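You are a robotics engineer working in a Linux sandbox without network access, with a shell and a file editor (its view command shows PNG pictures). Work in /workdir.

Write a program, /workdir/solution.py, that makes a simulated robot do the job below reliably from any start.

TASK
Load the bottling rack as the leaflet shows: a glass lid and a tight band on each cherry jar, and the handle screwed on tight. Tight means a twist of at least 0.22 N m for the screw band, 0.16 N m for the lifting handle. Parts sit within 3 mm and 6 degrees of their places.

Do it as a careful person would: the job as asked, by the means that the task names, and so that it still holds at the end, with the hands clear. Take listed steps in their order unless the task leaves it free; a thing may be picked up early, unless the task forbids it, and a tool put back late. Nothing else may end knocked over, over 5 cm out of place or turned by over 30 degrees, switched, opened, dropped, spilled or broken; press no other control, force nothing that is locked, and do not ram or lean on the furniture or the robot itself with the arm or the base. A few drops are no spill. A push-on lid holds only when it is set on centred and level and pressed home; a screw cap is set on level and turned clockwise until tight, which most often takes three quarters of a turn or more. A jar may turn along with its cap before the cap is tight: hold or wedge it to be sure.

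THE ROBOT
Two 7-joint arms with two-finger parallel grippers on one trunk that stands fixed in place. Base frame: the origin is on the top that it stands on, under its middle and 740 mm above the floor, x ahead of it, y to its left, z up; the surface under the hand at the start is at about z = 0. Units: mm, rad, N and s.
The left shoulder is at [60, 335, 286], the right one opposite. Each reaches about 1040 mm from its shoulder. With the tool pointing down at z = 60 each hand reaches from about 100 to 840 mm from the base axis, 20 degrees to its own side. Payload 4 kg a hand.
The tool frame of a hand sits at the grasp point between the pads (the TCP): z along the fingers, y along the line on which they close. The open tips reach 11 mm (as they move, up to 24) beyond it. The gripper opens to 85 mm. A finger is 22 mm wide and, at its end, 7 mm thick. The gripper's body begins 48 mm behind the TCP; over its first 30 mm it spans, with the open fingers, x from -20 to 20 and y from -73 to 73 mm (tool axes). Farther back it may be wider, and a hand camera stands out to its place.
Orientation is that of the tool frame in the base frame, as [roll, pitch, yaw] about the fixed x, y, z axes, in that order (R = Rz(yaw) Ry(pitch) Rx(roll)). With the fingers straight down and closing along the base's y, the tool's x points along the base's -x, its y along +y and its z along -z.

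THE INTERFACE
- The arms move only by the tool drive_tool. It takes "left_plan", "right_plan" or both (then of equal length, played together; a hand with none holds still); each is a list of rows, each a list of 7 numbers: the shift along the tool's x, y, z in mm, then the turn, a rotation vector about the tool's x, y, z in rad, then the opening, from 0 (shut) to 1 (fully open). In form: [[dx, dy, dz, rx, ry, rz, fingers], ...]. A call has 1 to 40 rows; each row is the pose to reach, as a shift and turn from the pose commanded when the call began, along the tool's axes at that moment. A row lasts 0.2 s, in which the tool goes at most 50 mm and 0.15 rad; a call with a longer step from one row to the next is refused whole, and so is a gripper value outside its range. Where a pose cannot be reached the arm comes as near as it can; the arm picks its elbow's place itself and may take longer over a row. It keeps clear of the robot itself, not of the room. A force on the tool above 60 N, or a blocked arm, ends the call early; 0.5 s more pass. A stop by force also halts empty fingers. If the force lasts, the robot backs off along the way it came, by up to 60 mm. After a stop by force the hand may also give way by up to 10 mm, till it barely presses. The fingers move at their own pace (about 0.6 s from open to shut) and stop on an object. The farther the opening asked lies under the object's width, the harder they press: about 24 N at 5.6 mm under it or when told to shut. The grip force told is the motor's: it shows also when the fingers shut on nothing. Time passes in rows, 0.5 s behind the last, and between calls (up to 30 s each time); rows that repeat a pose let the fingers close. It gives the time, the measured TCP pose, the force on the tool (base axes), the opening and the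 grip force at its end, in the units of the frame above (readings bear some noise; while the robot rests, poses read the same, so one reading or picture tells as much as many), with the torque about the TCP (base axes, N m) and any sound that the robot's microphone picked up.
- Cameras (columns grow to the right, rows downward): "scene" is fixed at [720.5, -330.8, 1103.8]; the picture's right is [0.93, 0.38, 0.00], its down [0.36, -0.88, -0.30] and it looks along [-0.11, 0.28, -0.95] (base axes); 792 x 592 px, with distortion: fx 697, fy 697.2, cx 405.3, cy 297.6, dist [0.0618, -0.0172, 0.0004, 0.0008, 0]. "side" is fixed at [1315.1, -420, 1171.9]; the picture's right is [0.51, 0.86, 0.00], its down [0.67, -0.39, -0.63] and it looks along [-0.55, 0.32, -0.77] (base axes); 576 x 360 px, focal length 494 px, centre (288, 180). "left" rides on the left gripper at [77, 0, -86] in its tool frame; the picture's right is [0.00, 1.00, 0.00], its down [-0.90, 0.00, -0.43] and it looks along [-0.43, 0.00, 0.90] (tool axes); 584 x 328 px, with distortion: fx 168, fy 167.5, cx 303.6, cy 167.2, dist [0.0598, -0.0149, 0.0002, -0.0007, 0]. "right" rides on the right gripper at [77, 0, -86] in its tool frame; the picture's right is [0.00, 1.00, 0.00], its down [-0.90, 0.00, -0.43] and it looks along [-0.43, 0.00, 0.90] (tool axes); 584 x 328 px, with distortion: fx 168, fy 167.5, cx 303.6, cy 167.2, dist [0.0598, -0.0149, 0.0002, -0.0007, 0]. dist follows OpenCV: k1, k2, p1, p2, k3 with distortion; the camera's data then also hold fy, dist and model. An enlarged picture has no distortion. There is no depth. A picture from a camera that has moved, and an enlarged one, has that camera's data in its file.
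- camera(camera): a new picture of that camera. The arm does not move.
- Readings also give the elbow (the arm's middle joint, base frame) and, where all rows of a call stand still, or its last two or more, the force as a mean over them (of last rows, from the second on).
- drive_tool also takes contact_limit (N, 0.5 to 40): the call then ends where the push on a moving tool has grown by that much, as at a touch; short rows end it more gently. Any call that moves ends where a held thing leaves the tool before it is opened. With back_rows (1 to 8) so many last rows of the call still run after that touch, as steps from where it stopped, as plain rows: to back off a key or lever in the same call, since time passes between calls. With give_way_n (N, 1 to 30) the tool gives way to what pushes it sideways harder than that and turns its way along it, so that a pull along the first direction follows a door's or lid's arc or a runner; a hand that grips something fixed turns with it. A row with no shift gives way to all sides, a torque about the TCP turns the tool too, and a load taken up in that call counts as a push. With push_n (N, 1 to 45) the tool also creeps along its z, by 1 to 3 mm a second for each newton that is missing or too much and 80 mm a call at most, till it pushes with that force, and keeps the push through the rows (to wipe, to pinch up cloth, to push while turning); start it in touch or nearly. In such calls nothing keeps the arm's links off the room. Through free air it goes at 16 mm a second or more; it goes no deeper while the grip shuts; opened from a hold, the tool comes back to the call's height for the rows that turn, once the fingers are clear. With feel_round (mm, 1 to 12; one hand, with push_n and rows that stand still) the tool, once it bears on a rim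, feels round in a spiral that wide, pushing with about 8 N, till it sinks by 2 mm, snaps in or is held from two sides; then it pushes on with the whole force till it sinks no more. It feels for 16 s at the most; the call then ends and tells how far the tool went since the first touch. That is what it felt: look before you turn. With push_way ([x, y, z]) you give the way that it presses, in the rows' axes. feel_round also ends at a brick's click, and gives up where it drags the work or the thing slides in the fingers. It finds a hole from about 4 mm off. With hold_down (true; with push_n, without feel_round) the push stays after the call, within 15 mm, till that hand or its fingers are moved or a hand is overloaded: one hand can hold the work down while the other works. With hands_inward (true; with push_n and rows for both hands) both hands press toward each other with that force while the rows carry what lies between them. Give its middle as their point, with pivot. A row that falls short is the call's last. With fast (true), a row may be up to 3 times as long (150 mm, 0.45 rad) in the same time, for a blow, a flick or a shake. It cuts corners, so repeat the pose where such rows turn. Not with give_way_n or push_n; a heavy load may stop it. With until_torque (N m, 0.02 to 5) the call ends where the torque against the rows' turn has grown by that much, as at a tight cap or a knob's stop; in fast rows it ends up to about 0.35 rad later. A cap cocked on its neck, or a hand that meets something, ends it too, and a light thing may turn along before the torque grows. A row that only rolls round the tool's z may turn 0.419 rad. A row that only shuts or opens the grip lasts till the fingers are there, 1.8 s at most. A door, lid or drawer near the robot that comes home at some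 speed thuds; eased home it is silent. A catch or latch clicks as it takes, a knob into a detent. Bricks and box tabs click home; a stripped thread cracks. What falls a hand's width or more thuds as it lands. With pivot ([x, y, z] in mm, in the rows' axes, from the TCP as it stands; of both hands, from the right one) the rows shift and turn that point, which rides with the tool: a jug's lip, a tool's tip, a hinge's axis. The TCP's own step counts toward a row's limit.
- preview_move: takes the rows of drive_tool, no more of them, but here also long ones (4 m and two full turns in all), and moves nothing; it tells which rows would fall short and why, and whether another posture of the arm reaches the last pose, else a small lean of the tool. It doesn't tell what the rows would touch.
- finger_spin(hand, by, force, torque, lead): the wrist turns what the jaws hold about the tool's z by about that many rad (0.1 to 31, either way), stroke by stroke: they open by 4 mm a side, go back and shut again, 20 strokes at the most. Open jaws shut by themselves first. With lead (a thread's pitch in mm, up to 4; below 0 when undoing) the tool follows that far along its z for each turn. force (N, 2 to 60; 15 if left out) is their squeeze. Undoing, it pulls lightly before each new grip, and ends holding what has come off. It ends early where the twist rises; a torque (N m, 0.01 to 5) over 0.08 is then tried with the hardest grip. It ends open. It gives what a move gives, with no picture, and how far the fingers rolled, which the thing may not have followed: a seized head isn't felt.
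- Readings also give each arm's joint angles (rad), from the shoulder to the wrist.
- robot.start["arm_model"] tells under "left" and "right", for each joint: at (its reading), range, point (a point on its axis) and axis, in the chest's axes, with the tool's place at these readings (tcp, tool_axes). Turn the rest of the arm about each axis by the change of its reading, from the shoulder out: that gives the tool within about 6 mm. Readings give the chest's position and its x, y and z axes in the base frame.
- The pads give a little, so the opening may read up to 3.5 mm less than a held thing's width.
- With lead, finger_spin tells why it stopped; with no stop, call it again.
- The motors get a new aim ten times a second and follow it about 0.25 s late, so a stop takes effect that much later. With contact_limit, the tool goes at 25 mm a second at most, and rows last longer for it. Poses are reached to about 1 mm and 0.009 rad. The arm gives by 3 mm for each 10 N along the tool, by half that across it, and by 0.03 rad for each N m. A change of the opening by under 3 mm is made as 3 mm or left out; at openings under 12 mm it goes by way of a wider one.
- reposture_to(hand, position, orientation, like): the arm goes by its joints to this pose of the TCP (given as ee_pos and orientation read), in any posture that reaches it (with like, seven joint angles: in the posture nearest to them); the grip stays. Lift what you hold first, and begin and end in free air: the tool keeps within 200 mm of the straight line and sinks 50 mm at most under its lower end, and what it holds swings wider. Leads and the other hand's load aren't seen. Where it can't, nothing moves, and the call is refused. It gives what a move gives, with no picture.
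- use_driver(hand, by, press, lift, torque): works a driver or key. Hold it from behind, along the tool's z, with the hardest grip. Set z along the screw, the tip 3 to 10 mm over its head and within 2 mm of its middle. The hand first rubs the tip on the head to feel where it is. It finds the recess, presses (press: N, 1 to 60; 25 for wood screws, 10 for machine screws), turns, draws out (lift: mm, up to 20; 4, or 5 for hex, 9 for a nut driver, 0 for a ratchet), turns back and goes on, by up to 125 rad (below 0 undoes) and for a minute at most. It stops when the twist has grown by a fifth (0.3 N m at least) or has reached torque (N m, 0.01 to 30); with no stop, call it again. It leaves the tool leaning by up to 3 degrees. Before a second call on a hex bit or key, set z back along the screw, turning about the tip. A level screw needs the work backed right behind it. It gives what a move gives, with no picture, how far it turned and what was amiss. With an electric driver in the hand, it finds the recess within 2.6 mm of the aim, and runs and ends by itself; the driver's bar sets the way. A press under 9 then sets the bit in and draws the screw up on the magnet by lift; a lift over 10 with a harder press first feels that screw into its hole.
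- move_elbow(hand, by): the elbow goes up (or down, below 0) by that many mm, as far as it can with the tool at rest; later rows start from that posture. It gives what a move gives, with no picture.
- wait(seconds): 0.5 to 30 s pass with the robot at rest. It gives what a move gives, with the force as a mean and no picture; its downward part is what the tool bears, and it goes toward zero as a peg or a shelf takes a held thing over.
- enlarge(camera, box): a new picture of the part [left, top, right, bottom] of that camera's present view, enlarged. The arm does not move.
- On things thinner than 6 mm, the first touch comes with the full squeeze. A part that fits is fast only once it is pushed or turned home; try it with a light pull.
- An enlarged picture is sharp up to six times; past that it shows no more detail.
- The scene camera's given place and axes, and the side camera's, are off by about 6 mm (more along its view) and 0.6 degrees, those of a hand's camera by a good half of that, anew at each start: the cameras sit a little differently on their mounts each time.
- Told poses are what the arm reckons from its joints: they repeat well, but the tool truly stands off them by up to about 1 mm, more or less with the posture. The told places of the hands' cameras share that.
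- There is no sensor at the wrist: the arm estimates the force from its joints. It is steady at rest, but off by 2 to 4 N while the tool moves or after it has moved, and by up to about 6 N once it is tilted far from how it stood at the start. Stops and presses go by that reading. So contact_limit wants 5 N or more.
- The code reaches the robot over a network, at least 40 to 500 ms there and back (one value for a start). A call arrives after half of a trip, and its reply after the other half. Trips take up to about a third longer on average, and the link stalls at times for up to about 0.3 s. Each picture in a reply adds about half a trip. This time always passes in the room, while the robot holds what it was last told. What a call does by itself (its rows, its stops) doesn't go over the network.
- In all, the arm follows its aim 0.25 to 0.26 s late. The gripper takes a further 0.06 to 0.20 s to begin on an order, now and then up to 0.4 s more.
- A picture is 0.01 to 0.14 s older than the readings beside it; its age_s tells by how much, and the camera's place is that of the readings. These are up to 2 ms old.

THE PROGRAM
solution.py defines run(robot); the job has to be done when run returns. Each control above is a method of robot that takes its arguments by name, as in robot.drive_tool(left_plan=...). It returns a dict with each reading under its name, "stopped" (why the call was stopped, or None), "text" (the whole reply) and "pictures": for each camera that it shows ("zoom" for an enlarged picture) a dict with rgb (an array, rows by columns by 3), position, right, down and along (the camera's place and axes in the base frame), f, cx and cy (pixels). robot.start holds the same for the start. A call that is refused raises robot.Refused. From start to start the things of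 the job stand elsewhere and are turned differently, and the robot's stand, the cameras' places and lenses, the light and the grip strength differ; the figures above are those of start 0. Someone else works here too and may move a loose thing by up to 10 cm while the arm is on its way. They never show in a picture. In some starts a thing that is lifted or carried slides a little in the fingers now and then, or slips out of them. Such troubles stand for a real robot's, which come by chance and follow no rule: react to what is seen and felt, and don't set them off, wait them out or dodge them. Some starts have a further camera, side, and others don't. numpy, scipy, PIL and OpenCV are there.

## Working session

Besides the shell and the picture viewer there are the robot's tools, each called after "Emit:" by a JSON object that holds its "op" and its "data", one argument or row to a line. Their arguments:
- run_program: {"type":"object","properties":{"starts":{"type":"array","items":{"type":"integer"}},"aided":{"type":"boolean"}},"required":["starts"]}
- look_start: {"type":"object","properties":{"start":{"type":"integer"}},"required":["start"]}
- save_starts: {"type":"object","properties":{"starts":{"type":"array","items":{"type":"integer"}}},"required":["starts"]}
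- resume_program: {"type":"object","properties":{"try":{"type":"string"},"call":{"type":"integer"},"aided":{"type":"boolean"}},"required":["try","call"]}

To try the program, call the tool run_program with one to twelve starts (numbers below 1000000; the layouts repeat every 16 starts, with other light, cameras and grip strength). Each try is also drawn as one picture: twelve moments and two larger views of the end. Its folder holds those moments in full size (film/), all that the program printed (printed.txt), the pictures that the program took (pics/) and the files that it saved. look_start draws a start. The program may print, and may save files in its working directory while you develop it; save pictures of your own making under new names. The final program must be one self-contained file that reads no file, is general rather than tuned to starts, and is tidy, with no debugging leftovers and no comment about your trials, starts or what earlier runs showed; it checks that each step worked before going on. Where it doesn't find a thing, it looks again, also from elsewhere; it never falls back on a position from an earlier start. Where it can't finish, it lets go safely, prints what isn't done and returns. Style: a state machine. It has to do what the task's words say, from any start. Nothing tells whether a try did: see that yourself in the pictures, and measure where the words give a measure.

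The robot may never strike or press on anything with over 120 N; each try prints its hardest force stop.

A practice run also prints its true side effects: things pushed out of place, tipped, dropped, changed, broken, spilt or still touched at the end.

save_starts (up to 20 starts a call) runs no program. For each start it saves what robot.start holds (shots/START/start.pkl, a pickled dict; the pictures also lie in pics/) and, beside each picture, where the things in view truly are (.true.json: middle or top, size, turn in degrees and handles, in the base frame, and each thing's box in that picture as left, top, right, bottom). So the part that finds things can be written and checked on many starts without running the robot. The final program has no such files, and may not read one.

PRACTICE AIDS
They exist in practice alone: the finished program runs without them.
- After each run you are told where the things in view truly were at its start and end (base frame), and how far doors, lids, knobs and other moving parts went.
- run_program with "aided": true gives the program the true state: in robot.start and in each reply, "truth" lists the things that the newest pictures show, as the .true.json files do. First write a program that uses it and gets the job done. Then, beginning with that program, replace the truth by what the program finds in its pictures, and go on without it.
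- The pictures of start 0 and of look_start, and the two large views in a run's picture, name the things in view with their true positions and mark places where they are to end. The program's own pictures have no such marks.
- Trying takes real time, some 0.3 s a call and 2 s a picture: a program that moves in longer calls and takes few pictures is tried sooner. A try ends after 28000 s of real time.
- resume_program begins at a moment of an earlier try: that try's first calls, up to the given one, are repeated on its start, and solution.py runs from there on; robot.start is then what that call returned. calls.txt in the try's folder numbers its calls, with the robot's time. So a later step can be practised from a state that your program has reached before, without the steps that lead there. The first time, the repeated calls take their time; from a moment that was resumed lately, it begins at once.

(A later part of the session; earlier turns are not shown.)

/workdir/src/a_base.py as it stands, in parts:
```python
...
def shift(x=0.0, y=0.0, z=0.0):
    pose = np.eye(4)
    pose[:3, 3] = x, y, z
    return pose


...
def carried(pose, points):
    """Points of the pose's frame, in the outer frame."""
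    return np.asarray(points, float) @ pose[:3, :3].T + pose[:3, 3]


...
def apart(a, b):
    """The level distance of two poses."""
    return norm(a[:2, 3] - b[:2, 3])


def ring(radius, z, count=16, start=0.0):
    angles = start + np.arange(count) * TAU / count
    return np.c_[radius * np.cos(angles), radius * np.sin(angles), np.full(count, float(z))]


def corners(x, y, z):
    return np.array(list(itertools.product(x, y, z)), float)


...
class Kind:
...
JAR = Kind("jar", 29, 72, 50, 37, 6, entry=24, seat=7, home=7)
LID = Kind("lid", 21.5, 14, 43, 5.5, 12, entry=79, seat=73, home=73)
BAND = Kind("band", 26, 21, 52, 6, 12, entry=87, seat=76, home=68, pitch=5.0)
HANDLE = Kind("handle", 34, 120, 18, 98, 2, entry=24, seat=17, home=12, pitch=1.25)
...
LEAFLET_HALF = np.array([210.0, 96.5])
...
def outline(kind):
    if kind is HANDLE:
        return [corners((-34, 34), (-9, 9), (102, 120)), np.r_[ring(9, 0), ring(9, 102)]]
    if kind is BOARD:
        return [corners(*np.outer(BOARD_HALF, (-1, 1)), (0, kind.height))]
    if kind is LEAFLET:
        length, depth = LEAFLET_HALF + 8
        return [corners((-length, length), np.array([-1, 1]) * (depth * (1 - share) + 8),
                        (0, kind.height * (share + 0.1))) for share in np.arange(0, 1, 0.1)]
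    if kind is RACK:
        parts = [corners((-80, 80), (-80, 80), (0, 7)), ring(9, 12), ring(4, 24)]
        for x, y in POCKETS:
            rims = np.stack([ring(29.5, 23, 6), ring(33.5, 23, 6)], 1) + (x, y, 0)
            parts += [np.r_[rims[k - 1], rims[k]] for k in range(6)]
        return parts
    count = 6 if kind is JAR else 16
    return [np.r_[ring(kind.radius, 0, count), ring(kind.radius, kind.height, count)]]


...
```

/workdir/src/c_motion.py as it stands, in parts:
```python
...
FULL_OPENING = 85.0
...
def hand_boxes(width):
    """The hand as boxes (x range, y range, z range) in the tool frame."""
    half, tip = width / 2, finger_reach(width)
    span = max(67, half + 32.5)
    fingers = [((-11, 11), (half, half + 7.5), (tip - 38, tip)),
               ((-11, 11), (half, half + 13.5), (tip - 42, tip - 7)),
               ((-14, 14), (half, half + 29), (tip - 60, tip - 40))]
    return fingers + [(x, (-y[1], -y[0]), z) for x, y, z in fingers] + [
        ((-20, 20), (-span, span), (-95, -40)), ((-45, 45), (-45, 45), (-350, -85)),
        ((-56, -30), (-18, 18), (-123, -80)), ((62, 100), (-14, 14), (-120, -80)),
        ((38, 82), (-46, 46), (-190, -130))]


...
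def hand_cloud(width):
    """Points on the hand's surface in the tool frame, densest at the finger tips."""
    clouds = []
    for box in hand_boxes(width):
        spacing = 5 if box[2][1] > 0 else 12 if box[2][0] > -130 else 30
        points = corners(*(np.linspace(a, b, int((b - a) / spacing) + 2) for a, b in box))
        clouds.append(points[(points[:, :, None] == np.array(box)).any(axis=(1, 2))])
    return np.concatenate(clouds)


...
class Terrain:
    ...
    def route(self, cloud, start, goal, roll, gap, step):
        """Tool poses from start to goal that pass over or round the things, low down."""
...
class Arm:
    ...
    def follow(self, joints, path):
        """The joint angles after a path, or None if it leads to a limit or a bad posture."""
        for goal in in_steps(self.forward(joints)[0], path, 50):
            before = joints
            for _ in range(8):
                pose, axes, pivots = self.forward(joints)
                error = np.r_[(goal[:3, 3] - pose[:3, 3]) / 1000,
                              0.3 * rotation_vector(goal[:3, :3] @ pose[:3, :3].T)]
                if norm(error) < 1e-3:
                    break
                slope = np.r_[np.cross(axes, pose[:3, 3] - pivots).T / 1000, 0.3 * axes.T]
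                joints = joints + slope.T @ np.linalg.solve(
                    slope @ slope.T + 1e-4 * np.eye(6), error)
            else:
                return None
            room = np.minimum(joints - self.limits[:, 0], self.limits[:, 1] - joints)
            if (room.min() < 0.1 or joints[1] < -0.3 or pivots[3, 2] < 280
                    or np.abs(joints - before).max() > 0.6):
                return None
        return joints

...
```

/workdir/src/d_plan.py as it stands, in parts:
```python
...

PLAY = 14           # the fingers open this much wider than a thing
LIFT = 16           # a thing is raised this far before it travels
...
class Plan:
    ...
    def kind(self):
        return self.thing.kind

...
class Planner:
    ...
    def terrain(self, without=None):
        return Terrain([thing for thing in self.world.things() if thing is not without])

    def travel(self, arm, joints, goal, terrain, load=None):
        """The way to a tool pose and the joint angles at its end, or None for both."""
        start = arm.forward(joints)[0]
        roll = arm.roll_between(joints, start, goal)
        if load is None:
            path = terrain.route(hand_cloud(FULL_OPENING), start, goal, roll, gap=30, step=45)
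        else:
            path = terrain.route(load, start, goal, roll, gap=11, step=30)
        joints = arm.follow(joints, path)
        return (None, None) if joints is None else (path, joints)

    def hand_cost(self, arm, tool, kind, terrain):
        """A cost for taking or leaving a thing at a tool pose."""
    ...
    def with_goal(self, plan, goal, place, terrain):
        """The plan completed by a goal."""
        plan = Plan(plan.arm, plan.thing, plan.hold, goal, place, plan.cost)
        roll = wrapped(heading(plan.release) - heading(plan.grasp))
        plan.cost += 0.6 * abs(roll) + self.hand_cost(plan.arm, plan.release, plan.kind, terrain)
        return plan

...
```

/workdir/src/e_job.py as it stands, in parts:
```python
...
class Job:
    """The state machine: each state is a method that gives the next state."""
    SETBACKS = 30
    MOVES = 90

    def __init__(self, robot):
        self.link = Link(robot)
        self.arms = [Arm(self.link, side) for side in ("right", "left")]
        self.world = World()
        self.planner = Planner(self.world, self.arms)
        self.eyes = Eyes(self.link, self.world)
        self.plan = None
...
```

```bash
            if np.linalg.norm(e) < 5e-5: break
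            J = np.r_[np.cross(A, T[:3, 3] - P).T / 1000, .3 * A.T]
            q = np.clip(q + J.T @ np.linalg.solve(J @ J.T + 1e-4 * np.eye(6), e), a.limits[:, 0], a.limits[:, 1])
        return q
    def floor(s, t):
        m = s.m; rack = [x for x in s.things if x.kind is m.RACK][0]; p = t.pose[:3, 3]
        if t is not rack and any(m.apart(rack.pose @ m.shift(*P, 0), t.pose) < 4 for P in m.PLACES): return rack.pose[2, 3] + t.kind.seat
        return m.World(board=[x for x in s.things if x.kind is m.BOARD][0]).ground(p)
    def drive_tool(s, left_plan=None, right_plan=None, contact_limit=None, until_torque=None):
        m = s.m; h = 'left' if left_plan else 'right'; rows = left_plan or right_plan; a = s.arm[h]; B = a.forward(s.q[h])[0]; prev = np.eye(4); s.t += .8
        assert 1 <= len(rows) <= 40
        for r in rows:
            M = m.shift(*r[:3]) @ m.turn(*r[3:6]); d = np.linalg.inv(prev) @ M; prev = M; rv = m.rotation_vector(d)
            assert np.linalg.norm(d[:3, 3]) <= 50 and np.linalg.norm(rv) <= (.419 if np.abs(rv[:2]).max() < 1e-6 else .15), (d, rv)
            s.t += .2; s.q[h] = s.ik(a, s.q[h], B @ M); T = a.forward(s.q[h])[0]
            if r[6] == 0 and not s.held[h]:
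                c = [t for t in s.things if t.kind.width and np.linalg.norm(m.carried(t.pose, (0, 0, t.kind.tip)) - m.carried(T, (0, 0, m.finger_reach(t.kind.width)))) < 10]
                c.sort(key=lambda t: -t.kind.width if t.kind is not m.JAR else 0)
                s.w[h] = c[0].kind.width if c else 0
                if c: s.held[h] = (c[0], np.linalg.inv(T) @ c[0].pose)
            elif r[6] > 0:
                s.w[h] = r[6] * 85; s.tw = 0
                if s.held[h]:
                    t = s.held[h][0]; z = s.floor(t)
                    t.pose = m.upright((*t.pose[:2, 3], z - (t.kind.seat - t.kind.home if z > 12 else 0)), m.heading(t.pose)); s.held[h] = None
            if s.held[h]:
                t, H = s.held[h]; t.pose = T @ H
                if contact_limit and m.carried(t.pose, m.thing_cloud(t.kind))[:, 2].min() < s.floor(t) + 1: return s.reply('the force on the tool changed by as much as was asked')
                if until_torque and r[5] > .6: s.tw = .8; return s.reply('the torque grew by the amount asked')
            # collision audit
            skip = s.held[h][0] if s.held[h] else None
            near = [t for t in s.things if t is not skip and not (t.kind.width and m.apart(t.pose, m.shift(*m.carried(T, (0, 0, 22)))) < 12)]
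            if s.audit and m.Terrain(near).gap(m.carried(T, m.hand_cloud(int(s.w[h]))), 0) < 0: m.print('  !! COLLISION', h, T[:3, 3].round())
        return s.reply()
    audit = True
    def preview_move(s, **k): s.t += .3; return dict(text='every row is in reach', stopped=None)
    def reposture_to(s, hand, position, orientation, like): s.q[hand] = np.array(like); s.t += 3; return s.reply()
    def finger_spin(s, hand, **k):
        s.drive_tool(**{hand + '_plan': [[0, 0, 0, 0, 0, 0, .75]]}); s.t += 10; return s.reply('the twist at the wrist rose to the torque asked for')
    def camera(s, **k): s.t += .4; return s.reply()
    enlarge = wait = camera
if __name__ == '__main__':
    for n in sys.argv[1:]:
        os.makedirs(f'/tmp/fake/{n}', exist_ok=True); os.chdir(f'/tmp/fake/{n}')
        m = load(['src/a_base.py', 'dev/truth_eyes.py', 'src/c_motion.py', 'src/d_plan.py', 'src/e_job.py', 'dev/trace.py'])
        f = Fake(m, n); m.run(f); L = open('log.txt').read()
        print('layout', n, 't %.0f' % f.t, 'moves', L.count('] approach'), 'recover', L.count('] recover'), 'collisions', L.count('!!'), 'staged', L.count('-> None'))
E
time python3 dev/fake.py 0; cut -c1-170 /tmp/fake/0/log.txt | head -120
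```

```text
Not done: 4 x lid
layout 0 t 1486 moves 92 recover 0 collisions 0 staged 87
[0 +26 cpu 0.2] survey 
[26 +0 cpu 0.1] choose right jar at [399.  88.  10.] tilt 0 -> 3 [474. -88.  17.] pitch 0 cost 1.7
[26 +17 cpu 0.1] approach z 190.0 w 85.0 F [0. 0. 0.] Tz 0.00 q [-0.1  0.9 -1.3  1.6  0.8  1.3  1.3]
[43 +0 cpu 0.1] choose right jar at [399.  88.  10.] tilt 0 -> 3 [474. -88.  17.] pitch 0 cost 0.2
[43 +3 cpu 0.0] approach z 148.0 w 64.0 F [0. 0. 0.] Tz 0.00 q [ 0.4  0.9 -1.1  1.4  0.8  1.3  0.8]
[47 +6 cpu 0.0] grasp z 68.0 w 50.0 F [0. 0. 0.] Tz 0.00 q [ 0.4  1.  -1.   1.5  0.9  1.1  0.7]
[52 +3 cpu 0.0] carry z 101.0 w 50.0 F [0. 0. 0.] Tz 0.00 q [-0.1  0.9 -1.1  1.7  0.9  1.1  0.8]
[56 +4 cpu 0.0] set_down z 73.9 w 50.0 F [0. 0. 0.] Tz 0.00 q [-0.   1.  -1.   1.7  0.9  1.1  0.8]
   placed jar [-0.  0.  0.] tilt 0 yaw 0
[60 +3 cpu 0.0] let_go z 153.9 w 64.0 F [0. 0. 0.] Tz 0.00 q [-0.1  0.8 -1.1  1.6  0.8  1.2  0.9]
[63 +0 cpu 0.1] choose right jar at [107.  71.  10.] tilt 0 -> 0 [474.   0.  17.] pitch 0 cost 1.0
[63 +6 cpu 0.1] approach z 148.0 w 64.0 F [0. 0. 0.] Tz 0.00 q [ 0.9  0.6 -0.8  1.9  0.5  0.9 -1. ]
[69 +6 cpu 0.0] grasp z 68.1 w 50.0 F [0. 0. 0.] Tz 0.00 q [ 1.   0.7 -0.7  2.   0.7  0.7 -1.1]
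[74 +7 cpu 0.1] carry z 101.0 w 50.0 F [0. 0. 0.] Tz 0.00 q [ 0.3  0.9 -0.8  1.5  0.7  1.1 -0.1]
[81 +4 cpu 0.0] set_down z 73.9 w 50.0 F [0. 0. 0.] Tz 0.00 q [ 0.3  0.9 -0.8  1.5  0.7  1.  -0.1]
   placed jar [-0.  0.  0.] tilt 0 yaw -0
[85 +3 cpu 0.0] let_go z 153.9 w 64.0 F [0. 0. 0.] Tz 0.00 q [ 0.2  0.8 -0.8  1.4  0.6  1.2 -0.1]
[88 +0 cpu 0.1] choose right jar at [240. -84.  10.] tilt 0 -> 1 [386.   0.  17.] pitch 0 cost 1.6
[88 +4 cpu 0.0] approach z 148.0 w 64.0 F [0. 0. 0.] Tz 0.00 q [ 0.2  0.4 -1.   2.2  0.5  0.8 -0.4]
[92 +6 cpu 0.0] grasp z 68.0 w 50.0 F [0. 0. 0.] Tz 0.00 q [ 0.4  0.6 -0.7  2.3  0.7  0.6 -0.7]
[98 +3 cpu 0.0] carry z 101.0 w 50.0 F [0. 0. 0.] Tz 0.00 q [ 0.3  0.8 -0.8  1.7  0.7  0.9 -0.3]
[101 +4 cpu 0.0] set_down z 73.9 w 50.0 F [0. 0. 0.] Tz 0.00 q [ 0.3  0.8 -0.8  1.7  0.7  0.9 -0.3]
   placed jar [-0. -0.  0.] tilt 0 yaw 0
[105 +3 cpu 0.0] let_go z 153.9 w 64.0 F [0. 0. 0.] Tz 0.00 q [ 0.3  0.7 -0.8  1.7  0.6  1.1 -0.2]
[109 +0 cpu 0.3] choose right jar at [130. -84.  10.] tilt 0 -> 2 [386. -88.  17.] pitch 0 cost 4.2
[109 +4 cpu 0.0] approach z 148.0 w 64.0 F [0. 0. 0.] Tz 0.00 q [ 0.4  0.3 -1.   2.3  0.4  0.7 -0.7]
[112 +6 cpu 0.0] grasp z 68.0 w 50.0 F [0. 0. 0.] Tz 0.00 q [ 0.8  0.5 -0.7  2.4  0.8  0.4 -1. ]
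[118 +4 cpu 0.0] carry z 101.0 w 50.0 F [0. 0. 0.] Tz 0.00 q [ 0.1  0.7 -0.8  1.9  0.7  0.8 -0.2]
[122 +4 cpu 0.0] set_down z 73.9 w 50.0 F [0. 0. 0.] Tz 0.00 q [ 0.1  0.7 -0.8  1.9  0.7  0.8 -0.3]
   placed jar [-0. -0.  0.] tilt 0 yaw 0
[126 +3 cpu 0.0] let_go z 153.9 w 64.0 F [0. 0. 0.] Tz 0.00 q [ 0.   0.6 -0.9  1.9  0.6  1.  -0.1]
[129 +0 cpu 0.6] choose right lid at [ 476. -172.    8.] tilt 31 -> None [ 565. -129.   10.] pitch 0 cost 4.7
[129 +4 cpu 0.0] approach z 77.6 w 57.0 F [0. 0. 0.] Tz 0.00 q [-0.8  1.1 -1.2  1.9  0.8  0.7  0.9]
[134 +4 cpu 0.0] grasp z 31.7 w 43.0 F [0. 0. 0.] Tz 0.00 q [-0.7  1.2 -1.1  1.9  0.8  0.6  0.8]
[138 +4 cpu 0.0] carry z 46.7 w 43.0 F [0. 0. 0.] Tz 0.00 q [-0.1  1.1 -1.   1.5  1.   1.2  1.2]
[142 +3 cpu 0.0] set_down z 36.9 w 43.0 F [0. 0. 0.] Tz 0.00 q [-0.1  1.1 -1.   1.5  1.   1.1  1.2]
[145 +3 cpu 0.0] let_go z 90.4 w 57.0 F [0. 0. 0.] Tz 0.00 q [-0.1  1.  -1.1  1.4  0.9  1.2  1.2]
[148 +0 cpu 0.9] choose right lid at [ 565. -129.   10.] tilt 0 -> None [580. -99.  10.] pitch 0 cost 1.6
[148 +3 cpu 0.0] approach z 91.2 w 57.0 F [0. 0. 0.] Tz 0.00 q [-0.1  1.  -1.1  1.4  0.9  1.2  1.2]
[151 +4 cpu 0.0] grasp z 37.7 w 43.0 F [0. 0. 0.] Tz 0.00 q [-0.1  1.1 -1.   1.5  1.   1.1  1.2]
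[155 +2 cpu 0.0] carry z 46.7 w 43.0 F [0. 0. 0.] Tz 0.00 q [-0.   1.1 -1.   1.3  1.   1.2  1.2]
[158 +3 cpu 0.0] set_down z 36.9 w 43.0 F [0. 0. 0.] Tz 0.00 q [-0.   1.2 -1.   1.4  1.   1.2  1.2]
[161 +3 cpu 0.0] let_go z 90.4 w 57.0 F [0. 0. 0.] Tz 0.00 q [-0.1  1.1 -1.1  1.3  0.9  1.3  1.2]
[164 +0 cpu 0.8] choose right lid at [580. -99.  10.] tilt 0 -> None [ 565. -129.   10.] pitch 0 cost 1.6
[164 +3 cpu 0.0] approach z 91.2 w 57.0 F [0. 0. 0.] Tz 0.00 q [-0.1  1.1 -1.1  1.3  0.9  1.3  1.2]
[167 +4 cpu 0.0] grasp z 37.7 w 43.0 F [0. 0. 0.] Tz 0.00 q [-0.   1.1 -1.   1.4  1.   1.2  1.2]
[171 +2 cpu 0.0] carry z 46.7 w 43.0 F [0. 0. 0.] Tz 0.00 q [-0.1  1.1 -1.   1.5  1.   1.2  1.2]
[173 +3 cpu 0.0] set_down z 36.9 w 43.0 F [0. 0. 0.] Tz 0.00 q [-0.1  1.1 -1.   1.5  1.   1.1  1.2]
[176 +3 cpu 0.0] let_go z 90.4 w 57.0 F [0. 0. 0.] Tz 0.00 q [-0.1  1.  -1.1  1.4  0.9  1.2  1.2]
[180 +0 cpu 0.9] choose right lid at [ 565. -129.   10.] tilt 0 -> None [580. -99.  10.] pitch 0 cost 1.6
[180 +3 cpu 0.0] approach z 91.2 w 57.0 F [0. 0. 0.] Tz 0.00 q [-0.1  1.  -1.1  1.4  0.9  1.2  1.2]
[182 +4 cpu 0.0] grasp z 37.7 w 43.0 F [0. 0. 0.] Tz 0.00 q [-0.1  1.1 -1.   1.5  1.   1.1  1.2]
[187 +2 cpu 0.0] carry z 46.7 w 43.0 F [0. 0. 0.] Tz 0.00 q [-0.   1.1 -1.   1.3  1.   1.2  1.2]
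[189 +3 cpu 0.0] set_down z 36.9 w 43.0 F [0. 0. 0.] Tz 0.00 q [-0.   1.1 -1.   1.4  1.   1.2  1.2]
[192 +3 cpu 0.0] let_go z 90.4 w 57.0 F [0. 0. 0.] Tz 0.00 q [-0.1  1.1 -1.1  1.3  0.9  1.3  1.2]
[195 +0 cpu 0.9] choose right lid at [580. -99.  10.] tilt 0 -> None [ 565. -129.   10.] pitch 0 cost 1.6
[195 +3 cpu 0.0] approach z 91.2 w 57.0 F [0. 0. 0.] Tz 0.00 q [-0.1  1.1 -1.1  1.3  0.9  1.3  1.2]
[198 +4 cpu 0.0] grasp z 37.7 w 43.0 F [0. 0. 0.] Tz 0.00 q [-0.   1.1 -1.   1.4  1.   1.2  1.2]
[202 +2 cpu 0.0] carry z 46.7 w 43.0 F [0. 0. 0.] Tz 0.00 q [-0.1  1.1 -1.   1.5  1.   1.1  1.2]
[205 +3 cpu 0.0] set_down z 36.9 w 43.0 F [0. 0. 0.] Tz 0.00 q [-0.1  1.1 -1.   1.5  1.   1.1  1.2]
[208 +3 cpu 0.0] let_go z 90.4 w 57.0 F [0. 0. 0.] Tz 0.00 q [-0.1  1.  -1.1  1.4  0.9  1.2  1.2]
[211 +0 cpu 0.9] choose right lid at [ 565. -129.   10.] tilt 0 -> None [580. -99.  10.] pitch 0 cost 1.6
[211 +3 cpu 0.0] approach z 91.2 w 57.0 F [0. 0. 0.] Tz 0.00 q [-0.1  1.  -1.1  1.4  0.9  1.2  1.2]
[214 +4 cpu 0.0] grasp z 37.7 w 43.0 F [0. 0. 0.] Tz 0.00 q [-0.1  1.1 -1.   1.5  1.   1.1  1.2]
[218 +2 cpu 0.0] carry z 46.7 w 43.0 F [0. 0. 0.] Tz 0.00 q [-0.   1.1 -1.   1.3  1.   1.2  1.2]
[221 +3 cpu 0.0] set_down z 36.9 w 43.0 F [0. 0. 0.] Tz 0.00 q [-0.   1.1 -1.   1.4  1.   1.2  1.2]
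[224 +3 cpu 0.0] let_go z 90.4 w 57.0 F [0. 0. 0.] Tz 0.00 q [-0.1  1.1 -1.1  1.3  0.9  1.3  1.2]
[227 +0 cpu 0.8] choose right lid at [580. -99.  10.] tilt 0 -> None [ 565. -129.   10.] pitch 0 cost 1.6
[227 +3 cpu 0.0] approach z 91.2 w 57.0 F [0. 0. 0.] Tz 0.00 q [-0.1  1.1 -1.1  1.3  0.9  1.3  1.2]
[229 +4 cpu 0.0] grasp z 37.7 w 43.0 F [0. 0. 0.] Tz 0.00 q [-0.   1.1 -1.   1.4  1.   1.2  1.2]
[234 +2 cpu 0.0] carry z 46.7 w 43.0 F [0. 0. 0.] Tz 0.00 q [-0.1  1.1 -1.   1.5  1.   1.1  1.2]
[236 +3 cpu 0.0] set_down z 36.9 w 43.0 F [0. 0. 0.] Tz 0.00 q [-0.1  1.1 -1.   1.5  1.   1.1  1.2]
[239 +3 cpu 0.0] let_go z 90.4 w 57.0 F [0. 0. 0.] Tz 0.00 q [-0.1  1.  -1.1  1.4  0.9  1.2  1.2]
[242 +0 cpu 0.9] choose right lid at [ 565. -129.   10.] tilt 0 -> None [580. -99.  10.] pitch 0 cost 1.6
[242 +3 cpu 0.0] approach z 91.2 w 57.0 F [0. 0. 0.] Tz 0.00 q [-0.1  1.  -1.1  1.4  0.9  1.2  1.2]
[245 +4 cpu 0.0] grasp z 37.7 w 43.0 F [0. 0. 0.] Tz 0.00 q [-0.1  1.1 -1.   1.5  1.   1.1  1.2]
[250 +2 cpu 0.0] carry z 46.7 w 43.0 F [0. 0. 0.] Tz 0.00 q [-0.   1.1 -1.   1.3  1.   1.2  1.2]
[252 +3 cpu 0.0] set_down z 36.9 w 43.0 F [0. 0. 0.] Tz 0.00 q [-0.   1.1 -1.   1.4  1.   1.2  1.2]
[255 +3 cpu 0.0] let_go z 90.4 w 57.0 F [0. 0. 0.] Tz 0.00 q [-0.1  1.1 -1.1  1.3  0.9  1.3  1.2]
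[258 +0 cpu 0.8] choose right lid at [580. -99.  10.] tilt 0 -> None [ 565. -129.   10.] pitch 0 cost 1.6
[258 +3 cpu 0.0] approach z 91.2 w 57.0 F [0. 0. 0.] Tz 0.00 q [-0.1  1.1 -1.1  1.3  0.9  1.3  1.2]
[261 +4 cpu 0.0] grasp z 37.7 w 43.0 F [0. 0. 0.] Tz 0.00 q [-0.   1.1 -1.   1.4  1.   1.2  1.2]
[265 +2 cpu 0.0] carry z 46.7 w 43.0 F [0. 0. 0.] Tz 0.00 q [-0.1  1.1 -1.   1.5  1.   1.1  1.2]
[268 +3 cpu 0.0] set_down z 36.9 w 43.0 F [0. 0. 0.] Tz 0.00 q [-0.1  1.1 -1.   1.5  1.   1.1  1.2]
[271 +3 cpu 0.0] let_go z 90.4 w 57.0 F [0. 0. 0.] Tz 0.00 q [-0.1  1.  -1.1  1.4  0.9  1.2  1.2]
[274 +0 cpu 0.9] choose right lid at [ 565. -129.   10.] tilt 0 -> None [580. -99.  10.] pitch 0 cost 1.6
[274 +3 cpu 0.0] approach z 91.2 w 57.0 F [0. 0. 0.] Tz 0.00 q [-0.1  1.  -1.1  1.4  0.9  1.2  1.2]
[277 +4 cpu 0.0] grasp z 37.7 w 43.0 F [0. 0. 0.] Tz 0.00 q [-0.1  1.1 -1.   1.5  1.   1.1  1.2]
[281 +2 cpu 0.0] carry z 46.7 w 43.0 F [0. 0. 0.] Tz 0.00 q [-0.   1.1 -1.   1.3  1.   1.2  1.2]
[283 +3 cpu 0.0] set_down z 36.9 w 43.0 F [0. 0. 0.] Tz 0.00 q [-0.   1.1 -1.   1.4  1.   1.2  1.2]
[286 +3 cpu 0.0] let_go z 90.4 w 57.0 F [0. 0. 0.] Tz 0.00 q [-0.1  1.1 -1.1  1.3  0.9  1.3  1.2]
[290 +0 cpu 0.9] choose right lid at [580. -99.  10.] tilt 0 -> None [ 565. -129.   10.] pitch 0 cost 1.6
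[290 +3 cpu 0.0] approach z 91.2 w 57.0 F [0. 0. 0.] Tz 0.00 q [-0.1  1.1 -1.1  1.3  0.9  1.3  1.2]
[292 +4 cpu 0.0] grasp z 37.7 w 43.0 F [0. 0. 0.] Tz 0.00 q [-0.   1.1 -1.   1.4  1.   1.2  1.2]
[297 +2 cpu 0.0] carry z 46.7 w 43.0 F [0. 0. 0.] Tz 0.00 q [-0.1  1.1 -1.   1.5  1.   1.1  1.2]
[299 +3 cpu 0.0] set_down z 36.9 w 43.0 F [0. 0. 0.] Tz 0.00 q [-0.1  1.1 -1.   1.5  1.   1.1  1.2]
[302 +3 cpu 0.0] let_go z 90.4 w 57.0 F [0. 0. 0.] Tz 0.00 q [-0.1  1.  -1.1  1.4  0.9  1.2  1.2]
[305 +0 cpu 0.9] choose right lid at [ 565. -129.   10.] tilt 0 -> None [580. -99.  10.] pitch 0 cost 1.6
[305 +3 cpu 0.0] approach z 91.2 w 57.0 F [0. 0. 0.] Tz 0.00 q [-0.1  1.  -1.1  1.4  0.9  1.2  1.2]
[308 +4 cpu 0.0] grasp z 37.7 w 43.0 F [0. 0. 0.] Tz 0.00 q [-0.1  1.1 -1.   1.5  1.   1.1  1.2]
[312 +2 cpu 0.0] carry z 46.7 w 43.0 F [0. 0. 0.] Tz 0.00 q [-0.   1.1 -1.   1.3  1.   1.2  1.2]
[315 +3 cpu 0.0] set_down z 36.9 w 43.0 F [0. 0. 0.] Tz 0.00 q [-0.   1.1 -1.   1.4  1.   1.2  1.2]
[318 +3 cpu 0.0] let_go z 90.4 w 57.0 F [0. 0. 0.] Tz 0.00 q [-0.1  1.1 -1.1  1.3  0.9  1.3  1.2]
[321 +0 cpu 0.9] choose right lid at [580. -99.  10.] tilt 0 -> None [ 565. -129.   10.] pitch 0 cost 1.6
[321 +3 cpu 0.0] approach z 91.2 w 57.0 F [0. 0. 0.] Tz 0.00 q [-0.1  1.1 -1.1  1.3  0.9  1.3  1.2]
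[324 +4 cpu 0.0] grasp z 37.7 w 43.0 F [0. 0. 0.] Tz 0.00 q [-0.   1.1 -1.   1.4  1.   1.2  1.2]
[328 +2 cpu 0.0] carry z 46.7 w 43.0 F [0. 0. 0.] Tz 0.00 q [-0.1  1.1 -1.   1.5  1.   1.1  1.2]
[330 +3 cpu 0.0] set_down z 36.9 w 43.0 F [0. 0. 0.] Tz 0.00 q [-0.1  1.1 -1.   1.5  1.   1.1  1.2]
[333 +3 cpu 0.0] let_go z 90.4 w 57.0 F [0. 0. 0.] Tz 0.00 q [-0.1  1.  -1.1  1.4  0.9  1.2  1.2]
[337 +0 cpu 0.9] choose right lid at [ 565. -129.   10.] tilt 0 -> None [580. -99.  10.] pitch 0 cost 1.6
[337 +3 cpu 0.0] approach z 91.2 w 57.0 F [0. 0. 0.] Tz 0.00 q [-0.1  1.  -1.1  1.4  0.9  1.2  1.2]
[339 +4 cpu 0.0] grasp z 37.7 w 43.0 F [0. 0. 0.] Tz 0.00 q [-0.1  1.1 -1.   1.5  1.   1.1  1.2]
[344 +2 cpu 0.0] carry z 46.7 w 43.0 F [0. 0. 0.] Tz 0.00 q [-0.   1.1 -1.   1.3  1.   1.2  1.2]
[346 +3 cpu 0.0] set_down z 36.9 w 43.0 F [0. 0. 0.] Tz 0.00 q [-0.   1.1 -1.   1.4  1.   1.2  1.2]
[349 +3 cpu 0.0] let_go z 90.4 w 57.0 F [0. 0. 0.] Tz 0.00 q [-0.1  1.1 -1.1  1.3  0.9  1.3  1.2]
[352 +0 cpu 0.9] choose right lid at [580. -99.  10.] tilt 0 -> None [ 565. -129.   10.] pitch 0 cost 1.6
[352 +3 cpu 0.0] approach z 91.2 w 57.0 F [0. 0. 0.] Tz 0.00 q [-0.1  1.1 -1.1  1.3  0.9  1.3  1.2]
[355 +4 cpu 0.0] grasp z 37.7 w 43.0 F [0. 0. 0.] Tz 0.00 q [-0.   1.1 -1.   1.4  1.   1.2  1.2]
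[359 +2 cpu 0.0] carry z 46.7 w 43.0 F [0. 0. 0.] Tz 0.00 q [-0.1  1.1 -1.   1.5  1.   1.1  1.2]
[362 +3 cpu 0.0] set_down z 36.9 w 43.0 F [0. 0. 0.] Tz 0.00 q [-0.1  1.1 -1.   1.5  1.   1.1  1.2]
real	1m25.059s
user	1m25.072s
sys	0m0.092s
```

```bash
cd /workdir && python3 - <<'E'
import re
p='src/d_plan.py'; s=open(p).read()
s=s.replace("""        plan.cost += 0.6 * abs(roll) + self.hand_cost(plan.arm, plan.release, plan.kind, terrain)
""","""        tool = plan.release if place is None else plan.hover
        plan.cost += 0.6 * abs(roll) + self.hand_cost(plan.arm, tool, plan.kind, terrain)
""")
open(p,'w').write(s)
p='src/c_motion.py'; s=open(p).read()
s=s.replace("pivots[3, 2] < 280","pivots[3, 2] < 330")
open(p,'w').write(s)
p='src/e_job.py'; s=open(p).read()
s=s.replace("MOVES = 90","MOVES = 70")
open(p,'w').write(s)
E
cat > dev/fk.sh <<'E'
#!/bin/bash
cd /workdir; echo "$@" | tr ' ' '\n' | OMP_NUM_THREADS=1 xargs -P2 -n1 python3 dev/fake.py 2>&1 | paste - - | sort -k1.1,1.0 | cut -c1-200
E
chmod +x dev/fk.sh; time dev/fk.sh $(seq 0 15); grep choose /tmp/fake/0/log.txt | cut -c1-120 | head -30
```

```text
Not done: 1 x band	layout 15 t 575 moves 16 recover 30 collisions 0 staged 4
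Not done: 1 x lid	layout 4 t 296 moves 9 recover 30 collisions 0 staged 1
The rack is loaded.	layout 0 t 692 moves 20 recover 0 collisions 1 staged 5
The rack is loaded.	layout 1 t 651 moves 18 recover 0 collisions 0 staged 4
The rack is loaded.	layout 10 t 646 moves 19 recover 0 collisions 0 staged 5
The rack is loaded.	layout 11 t 673 moves 21 recover 0 collisions 7 staged 7
The rack is loaded.	layout 12 t 639 moves 18 recover 0 collisions 0 staged 3
The rack is loaded.	layout 13 t 671 moves 21 recover 0 collisions 0 staged 6
The rack is loaded.	layout 14 t 657 moves 19 recover 0 collisions 0 staged 4
The rack is loaded.	layout 2 t 649 moves 20 recover 0 collisions 8 staged 5
The rack is loaded.	layout 3 t 694 moves 22 recover 0 collisions 0 staged 8
The rack is loaded.	layout 5 t 636 moves 19 recover 0 collisions 0 staged 4
The rack is loaded.	layout 6 t 618 moves 18 recover 0 collisions 0 staged 3
The rack is loaded.	layout 7 t 673 moves 20 recover 0 collisions 4 staged 5
The rack is loaded.	layout 8 t 662 moves 17 recover 0 collisions 0 staged 2
The rack is loaded.	layout 9 t 654 moves 20 recover 0 collisions 9 staged 6
[26 +0 cpu 0.1] choose right jar at [399.  88.  10.] tilt 0 -> 3 [474. -88.  17.] pitch 0 cost 1.7
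[43 +0 cpu 0.1] choose right jar at [399.  88.  10.] tilt 0 -> 3 [474. -88.  17.] pitch 0 cost 0.2
[63 +0 cpu 0.1] choose right jar at [107.  71.  10.] tilt 0 -> 0 [474.   0.  17.] pitch 0 cost 1.0
[88 +0 cpu 0.1] choose right jar at [240. -84.  10.] tilt 0 -> 1 [386.   0.  17.] pitch 0 cost 1.6
[109 +0 cpu 0.4] choose right jar at [130. -84.  10.] tilt 0 -> 2 [386. -88.  17.] pitch 0 cost 4.2
[129 +0 cpu 0.6] choose right lid at [ 476. -172.    8.] tilt 31 -> None [ 565. -129.   10.] pitch 0 cost 4.7
[148 +0 cpu 0.1] choose right lid at [ 565. -129.   10.] tilt 0 -> 1 [386.   0.  83.] pitch 0 cost 0.1
[166 +0 cpu 0.8] choose right lid at [509. 102.  10.] tilt 0 -> None [475.  81.  10.] pitch 20 cost 3.8
[184 +0 cpu 0.1] choose right lid at [475.  81.  10.] tilt 0 -> 2 [386. -88.  83.] pitch 0 cost 1.0
[204 +0 cpu 0.1] choose right lid at [670.  10.  10.] tilt 0 -> 3 [474. -88.  83.] pitch 0 cost 2.2
[224 +0 cpu 0.1] choose left lid at [691.  86.  10.] tilt 0 -> 0 [474.   0.  83.] pitch 0 cost 2.5
[252 +0 cpu 0.1] choose left lid at [691.  86.  10.] tilt 0 -> 0 [474.   0.  83.] pitch 0 cost 1.4
[273 +0 cpu 0.1] choose right band at [ 668. -119.   10.] tilt 0 -> 1 [386.   0.  86.] pitch 0 cost 1.5
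[338 +0 cpu 0.5] choose right band at [ 756. -119.   10.] tilt 0 -> None [ 670. -114.   10.] pitch 10 cost 4.4
[356 +0 cpu 0.1] choose right band at [ 670. -114.   10.] tilt 0 -> 2 [386. -88.  86.] pitch 0 cost 0.1
[412 +0 cpu 0.6] choose right band at [802.  -9.   9.] tilt 21 -> None [655. -84.  10.] pitch 50 cost 9.3
[434 +0 cpu 0.1] choose right band at [655. -84.  10.] tilt 0 -> 0 [474.   0.  86.] pitch 0 cost 0.4
[503 +0 cpu 0.6] choose right band at [797.  99.  10.] tilt 12 -> None [640. -39.  10.] pitch 40 cost 9.8
[522 +0 cpu 0.1] choose right band at [640. -39.  10.] tilt 0 -> 3 [474. -88.  86.] pitch 0 cost 0.4
[580 +0 cpu 0.0] choose right handle at [580.  71.  10.] tilt 0 -> 4 [430. -44.  27.] pitch 0 cost 1.4
[681 +0 cpu 0.0] choose right handle at [430. -44.  22.] tilt 0 -> 4 [430. -44.  27.] pitch 0 cost 1.4
real	1m20.484s
user	2m23.848s
sys	0m1.964s
```

```bash
cd /workdir && python3 - <<'E'
p='src/c_motion.py'; s=open(p).read()
s=s.replace("""        ((-20, 20), (-span, span), (-95, -40)), ((-45, 45), (-45, 45), (-350, -85)),
        ((-56, -30), (-18, 18), (-123, -80)), ((62, 100), (-14, 14), (-120, -80)),
        ((38, 82), (-46, 46), (-190, -130))]""","""        ((-20, 20), (-span, span), (-95, -40)), ((-56, -30), (-18, 18), (-123, -80)),
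        ((62, 100), (-14, 14), (-120, -80)), ((38, 82), (-46, 46), (-190, -130))]""")
s=s.replace('''"""The hand as boxes''','''"""Fingers, links and camera as boxes''')
s=s.replace("""    clouds = []
    for box in hand_boxes(width):""","""    clouds = [ring(39 if z > -150 else 48, z, 20) for z in range(-85, -360, -22)]
    for box in hand_boxes(width):""")
open(p,'w').write(s)
E
for n in 4 15; do grep choose /tmp/fake/$n/log.txt | cut -c1-120 | uniq -f3 | tail -n +6 | head -12; echo; done; for n in 11 2 7 9 0; do echo $n; grep -A1 '!!' /tmp/fake/$n/log.txt | cut -c1-70 | uniq | tail -4; done
```

```text
[129 +0 cpu 0.1] choose right lid at [ 481. -193.    0.] tilt 0 -> 1 [386.   0.  83.] pitch 0 cost 0.7
[148 +0 cpu 0.1] choose right lid at [668. -24.  10.] tilt 0 -> 2 [386. -88.  83.] pitch 0 cost 0.7
[168 +0 cpu 0.8] choose right lid at [506. 134.   5.] tilt 20 -> None [445.  81.  14.] pitch 20 cost 4.4
[186 +0 cpu 0.1] choose right lid at [445.  81.  10.] tilt 0 -> 3 [474. -88.  83.] pitch 0 cost 0.0
[204 +0 cpu 0.3] choose 
choose: no lid can be reached
[215 +0 cpu 0.3] choose 
choose: no lid can be reached
[218 +0 cpu 0.3] choose 
choose: no lid can be reached
[221 +0 cpu 0.3] choose 
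choose: no lid can be reached

[129 +0 cpu 0.1] choose left jar at [240. -84.  10.] tilt 0 -> 0 [431. 132.  17.] pitch 0 cost 0.2
[151 +0 cpu 0.1] choose left jar at [130. -84.  10.] tilt 0 -> 2 [359.  30.  17.] pitch 0 cost 0.2
[172 +0 cpu 0.1] choose left lid at [562.  -6.  10.] tilt 0 -> 1 [344. 117.  83.] pitch 0 cost 1.8
[196 +0 cpu 0.1] choose left lid at [ 471. -148.   10.] tilt 0 -> 0 [431. 132.  83.] pitch 0 cost 0.2
[216 +0 cpu 0.1] choose left lid at [668.  71.  10.] tilt 0 -> 2 [359.  30.  83.] pitch 0 cost 5.4
[238 +0 cpu 0.1] choose left lid at [668. -24.  10.] tilt 0 -> 3 [446.  45.  83.] pitch 0 cost 2.1
[257 +0 cpu 0.1] choose right band at [ 668. -119.   10.] tilt 0 -> 1 [344. 117.  86.] pitch 0 cost 1.6
[328 +0 cpu 0.8] choose right band at [807.   1.   8.] tilt 18 -> None [640. -39.  10.] pitch 50 cost 9.2
[349 +0 cpu 0.1] choose right band at [640. -39.  10.] tilt 0 -> 2 [359.  30.  86.] pitch 0 cost 0.1
[407 +0 cpu 0.7] choose right band at [ 822. -114.    6.] tilt 12 -> None [ 670. -114.   10.] pitch 40 cost 8.0
[426 +0 cpu 0.1] choose right band at [ 670. -114.   10.] tilt 0 -> 0 [431. 132.  86.] pitch 0 cost 0.1
[481 +0 cpu 0.2] choose 

11
  !! COLLISION left [499. 150.  78.]
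  !! COLLISION left [499. 149.  74.]
  !! COLLISION left [499. 148.  71.]
[47 +6 cpu 0.0] grasp z 63.2 w 50.0 F [0. 0. 0.] Tz 0.00 q [-0.2  0.8 
2
  !! COLLISION right [143. 151.  78.]
  !! COLLISION right [143. 150.  74.]
  !! COLLISION right [143. 149.  71.]
[65 +6 cpu 0.0] grasp z 63.1 w 50.0 F [0. 0. 0.] Tz 0.00 q [ 1.   1.  
7
  !! COLLISION right [177. 164.  88.]
  !! COLLISION right [177. 163.  84.]
  !! COLLISION right [177. 162.  81.]
[68 +6 cpu 0.0] grasp z 61.5 w 50.0 F [0. 0. 0.] Tz 0.00 q [ 0.9  1.1 
9
  !! COLLISION right [210. 146.  71.]
  !! COLLISION right [210. 144.  67.]
  !! COLLISION right [210. 143.  64.]
[115 +6 cpu 0.0] grasp z 63.6 w 50.0 F [0. 0. 0.] Tz 0.00 q [ 0.9  1.2
0
  !! COLLISION left [564.  58. 131.]
[252 +4 cpu 0.1] approach z 91.2 w 57.0 F [0. 0. 0.] Tz 0.00 q [ 0.3  
```

```bash
cd /workdir && python3 - <<'E'
p='src/a_base.py'; s=open(p).read()
s=s.replace("""        length, depth = LEAFLET_HALF + 8
        return [corners((-length, length), np.array([-1, 1]) * (depth * (1 - share) + 8),
                        (0, kind.height * (share + 0.1))) for share in np.arange(0, 1, 0.1)]""",
"""        length, depth = LEAFLET_HALF
        return [corners((-length - 4, length + 4), np.array([-1, 1]) * (depth * (1 - share) + 3),
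                        (0, kind.height * (share + 0.04))) for share in np.arange(0, 1, 0.04)]""")
s=s.replace('LID = Kind("lid", 21.5, 14, 43, 5.5, 12,','LID = Kind("lid", 21.5, 14, 43, 5.5, 24,').replace('BAND = Kind("band", 26, 21, 52, 6, 12,','BAND = Kind("band", 26, 21, 52, 6, 24,')
open(p,'w').write(s)
p='src/d_plan.py'; s=open(p).read()
s=s.replace("""            path = terrain.route(hand_cloud(FULL_OPENING), start, goal, roll, gap=30, step=45)""",
"""            hand = np.r_[hand_cloud(FULL_OPENING), hand_cloud(55), hand_cloud(20)[::3]]
            path = terrain.route(hand, start, goal, roll, gap=25, step=45)""")
s=s.replace("PLAY = 14 ","PLAY = 12 ")
open(p,'w').write(s)
p='dev/fake.py'; s=open(p).read()
s=s.replace("m.apart(t.pose, m.shift(*m.carried(T, (0, 0, 22)))) < 12)","np.linalg.norm(m.carried(np.linalg.inv(T) @ t.pose, (0, 0, t.kind.tip))[:2]) < 12)")
open(p,'w').write(s)
E
time dev/fk.sh 0 4 15 11 8 3;  for n in 4 15 8; do grep choose /tmp/fake/$n/log.txt | cut -c1-120 | uniq -f3 | grep -E "None|cost [4-9]" | head -12; echo; done
```

```text
Not done: 1 x band	layout 8 t 552 moves 15 recover 30 collisions 0 staged 2
The rack is loaded.	layout 0 t 672 moves 19 recover 0 collisions 0 staged 4
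The rack is loaded.	layout 11 t 656 moves 20 recover 0 collisions 0 staged 6
The rack is loaded.	layout 15 t 665 moves 19 recover 0 collisions 0 staged 5
The rack is loaded.	layout 3 t 646 moves 19 recover 0 collisions 0 staged 4
The rack is loaded.	layout 4 t 653 moves 20 recover 0 collisions 0 staged 5
[107 +0 cpu 0.8] choose right jar at [130. -84.  10.] tilt 0 -> 2 [386. -88.  17.] pitch 0 cost 4.6
[168 +0 cpu 0.9] choose right lid at [506. 134.   5.] tilt 20 -> None [445.  81.  14.] pitch 20 cost 3.9
[205 +0 cpu 0.1] choose left lid at [684. 105.  10.] tilt 0 -> 0 [474.   0.  83.] pitch 0 cost 4.2
[255 +0 cpu 0.6] choose left band at [ 756. -119.   10.] tilt 0 -> None [ 670. -114.   10.] pitch 30 cost 5.6
[339 +0 cpu 0.8] choose right band at [747.  85.  10.] tilt 0 -> None [625.   6.  10.] pitch 30 cost 6.7
[415 +0 cpu 0.6] choose right band at [799. -12.  10.] tilt 0 -> None [640. -39.  10.] pitch 20 cost 7.0
[487 +0 cpu 0.6] choose right band at [ 828. -102.    0.] tilt 0 -> None [ 670. -114.   10.] pitch 20 cost 7.2

[23 +0 cpu 2.1] choose right rack at [419. 137.   6.] tilt 5 -> None [395.  81.  10.] pitch 0 cost 6.0
[41 +0 cpu 2.0] choose right rack at [419. 137.   6.] tilt 5 -> None [395.  81.  10.] pitch 0 cost 4.6
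[325 +0 cpu 0.5] choose right band at [788. 108.   8.] tilt 19 -> None [625.   6.  10.] pitch 40 cost 14.6
[402 +0 cpu 0.7] choose right band at [807.   1.   8.] tilt 18 -> None [640. -39.  10.] pitch 40 cost 8.6
[477 +0 cpu 0.5] choose right band at [ 822. -114.    6.] tilt 12 -> None [ 670. -114.   10.] pitch 30 cost 8.1

[64 +0 cpu 0.3] choose right jar at [266. 410.  10.] tilt 0 -> None [431. 355.  10.] pitch 20 cost 8.8
[85 +0 cpu 0.1] choose left jar at [431. 355.  10.] tilt 0 -> 3 [262. 176.  17.] pitch 0 cost 5.5
[156 +0 cpu 0.1] choose left jar at [266. 520.  10.] tilt 0 -> 1 [350. 264.  17.] pitch 0 cost 4.6
[383 +0 cpu 0.6] choose right band at [ 320. -162.    7.] tilt 15 -> None [356. -95.  10.] pitch 20 cost 5.4

real	2m9.534s
user	2m42.369s
sys	0m1.275s
```

```bash
cd /workdir && grep choose /tmp/fake/8/log.txt | cut -c1-120 | uniq -f3 | head -24 | tail -22; grep -E "set_down|grasp" /tmp/fake/8/log.txt | sed 's/.*q //' | head -12
```

```text
[64 +0 cpu 0.3] choose right jar at [266. 410.  10.] tilt 0 -> None [431. 355.  10.] pitch 20 cost 8.8
[85 +0 cpu 0.1] choose left jar at [431. 355.  10.] tilt 0 -> 3 [262. 176.  17.] pitch 0 cost 5.5
[111 +0 cpu 0.1] choose left jar at [431. 355.  10.] tilt 0 -> 3 [262. 176.  17.] pitch 0 cost 3.9
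[134 +0 cpu 0.1] choose left jar at [425. 502.  10.] tilt 0 -> 0 [350. 176.  17.] pitch 0 cost 0.7
[156 +0 cpu 0.1] choose left jar at [266. 520.  10.] tilt 0 -> 1 [350. 264.  17.] pitch 0 cost 4.6
[177 +0 cpu 0.1] choose left lid at [494. 280.   0.] tilt 0 -> 3 [262. 176.  83.] pitch 0 cost 3.5
[196 +0 cpu 0.2] choose right lid at [421. -18.  10.] tilt 0 -> 2 [262. 264.  83.] pitch 0 cost 2.1
[228 +0 cpu 0.2] choose right lid at [184. 146.  10.] tilt 0 -> 1 [350. 264.  83.] pitch 0 cost 1.0
[248 +0 cpu 0.2] choose right lid at [317. -51.  10.] tilt 0 -> 0 [350. 176.  83.] pitch 0 cost 0.0
[267 +0 cpu 0.2] choose right band at [231. -18.  10.] tilt 0 -> 1 [350. 264.  86.] pitch 0 cost 1.3
[324 +0 cpu 0.2] choose right band at [ 440. -106.   10.] tilt 0 -> 2 [262. 264.  86.] pitch 0 cost 0.0
[383 +0 cpu 0.6] choose right band at [ 320. -162.    7.] tilt 15 -> None [356. -95.  10.] pitch 20 cost 5.4
[401 +0 cpu 0.1] choose right band at [356. -95.  10.] tilt 0 -> 3 [262. 176.  86.] pitch 0 cost 0.1
[457 +0 cpu 3.4] choose 
choose: no band can be reached
[471 +0 cpu 3.4] choose 
choose: no band can be reached
[474 +0 cpu 3.3] choose 
choose: no band can be reached
[476 +0 cpu 3.2] choose 
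choose: no band can be reached
[479 +0 cpu 3.3] choose 
[ 0.6  1.3 -1.2  0.9  1.1  1.4  2. ]
[ 0.8  1.3 -1.2  1.   1.1  1.4  1.9]
[ 1.   1.2 -0.9  0.9  0.9  1.  -0.1]
[ 0.7  1.3 -1.   0.7  0.9  1.1  0.3]
[-0.3  0.6 -0.3  2.1  0.3  0.5 -0.7]
[ 0.4  0.4 -0.3  2.4  0.3  0.4 -1.5]
[-0.5  0.6 -0.1  2.   0.1  0.6 -0.3]
[ 0.4  0.5 -0.1  2.2  0.1  0.5 -1.1]
[-0.6  0.4  0.2  2.4 -0.2  0.4  0.4]
[ 0.4  0.4  0.2  2.3 -0.2  0.4 -0.5]
[ 0.2  0.7  0.1  1.9 -0.1  0.6 -0. ]
[ 0.7  0.2  0.1  2.4 -0.   0.5 -0.6]
```

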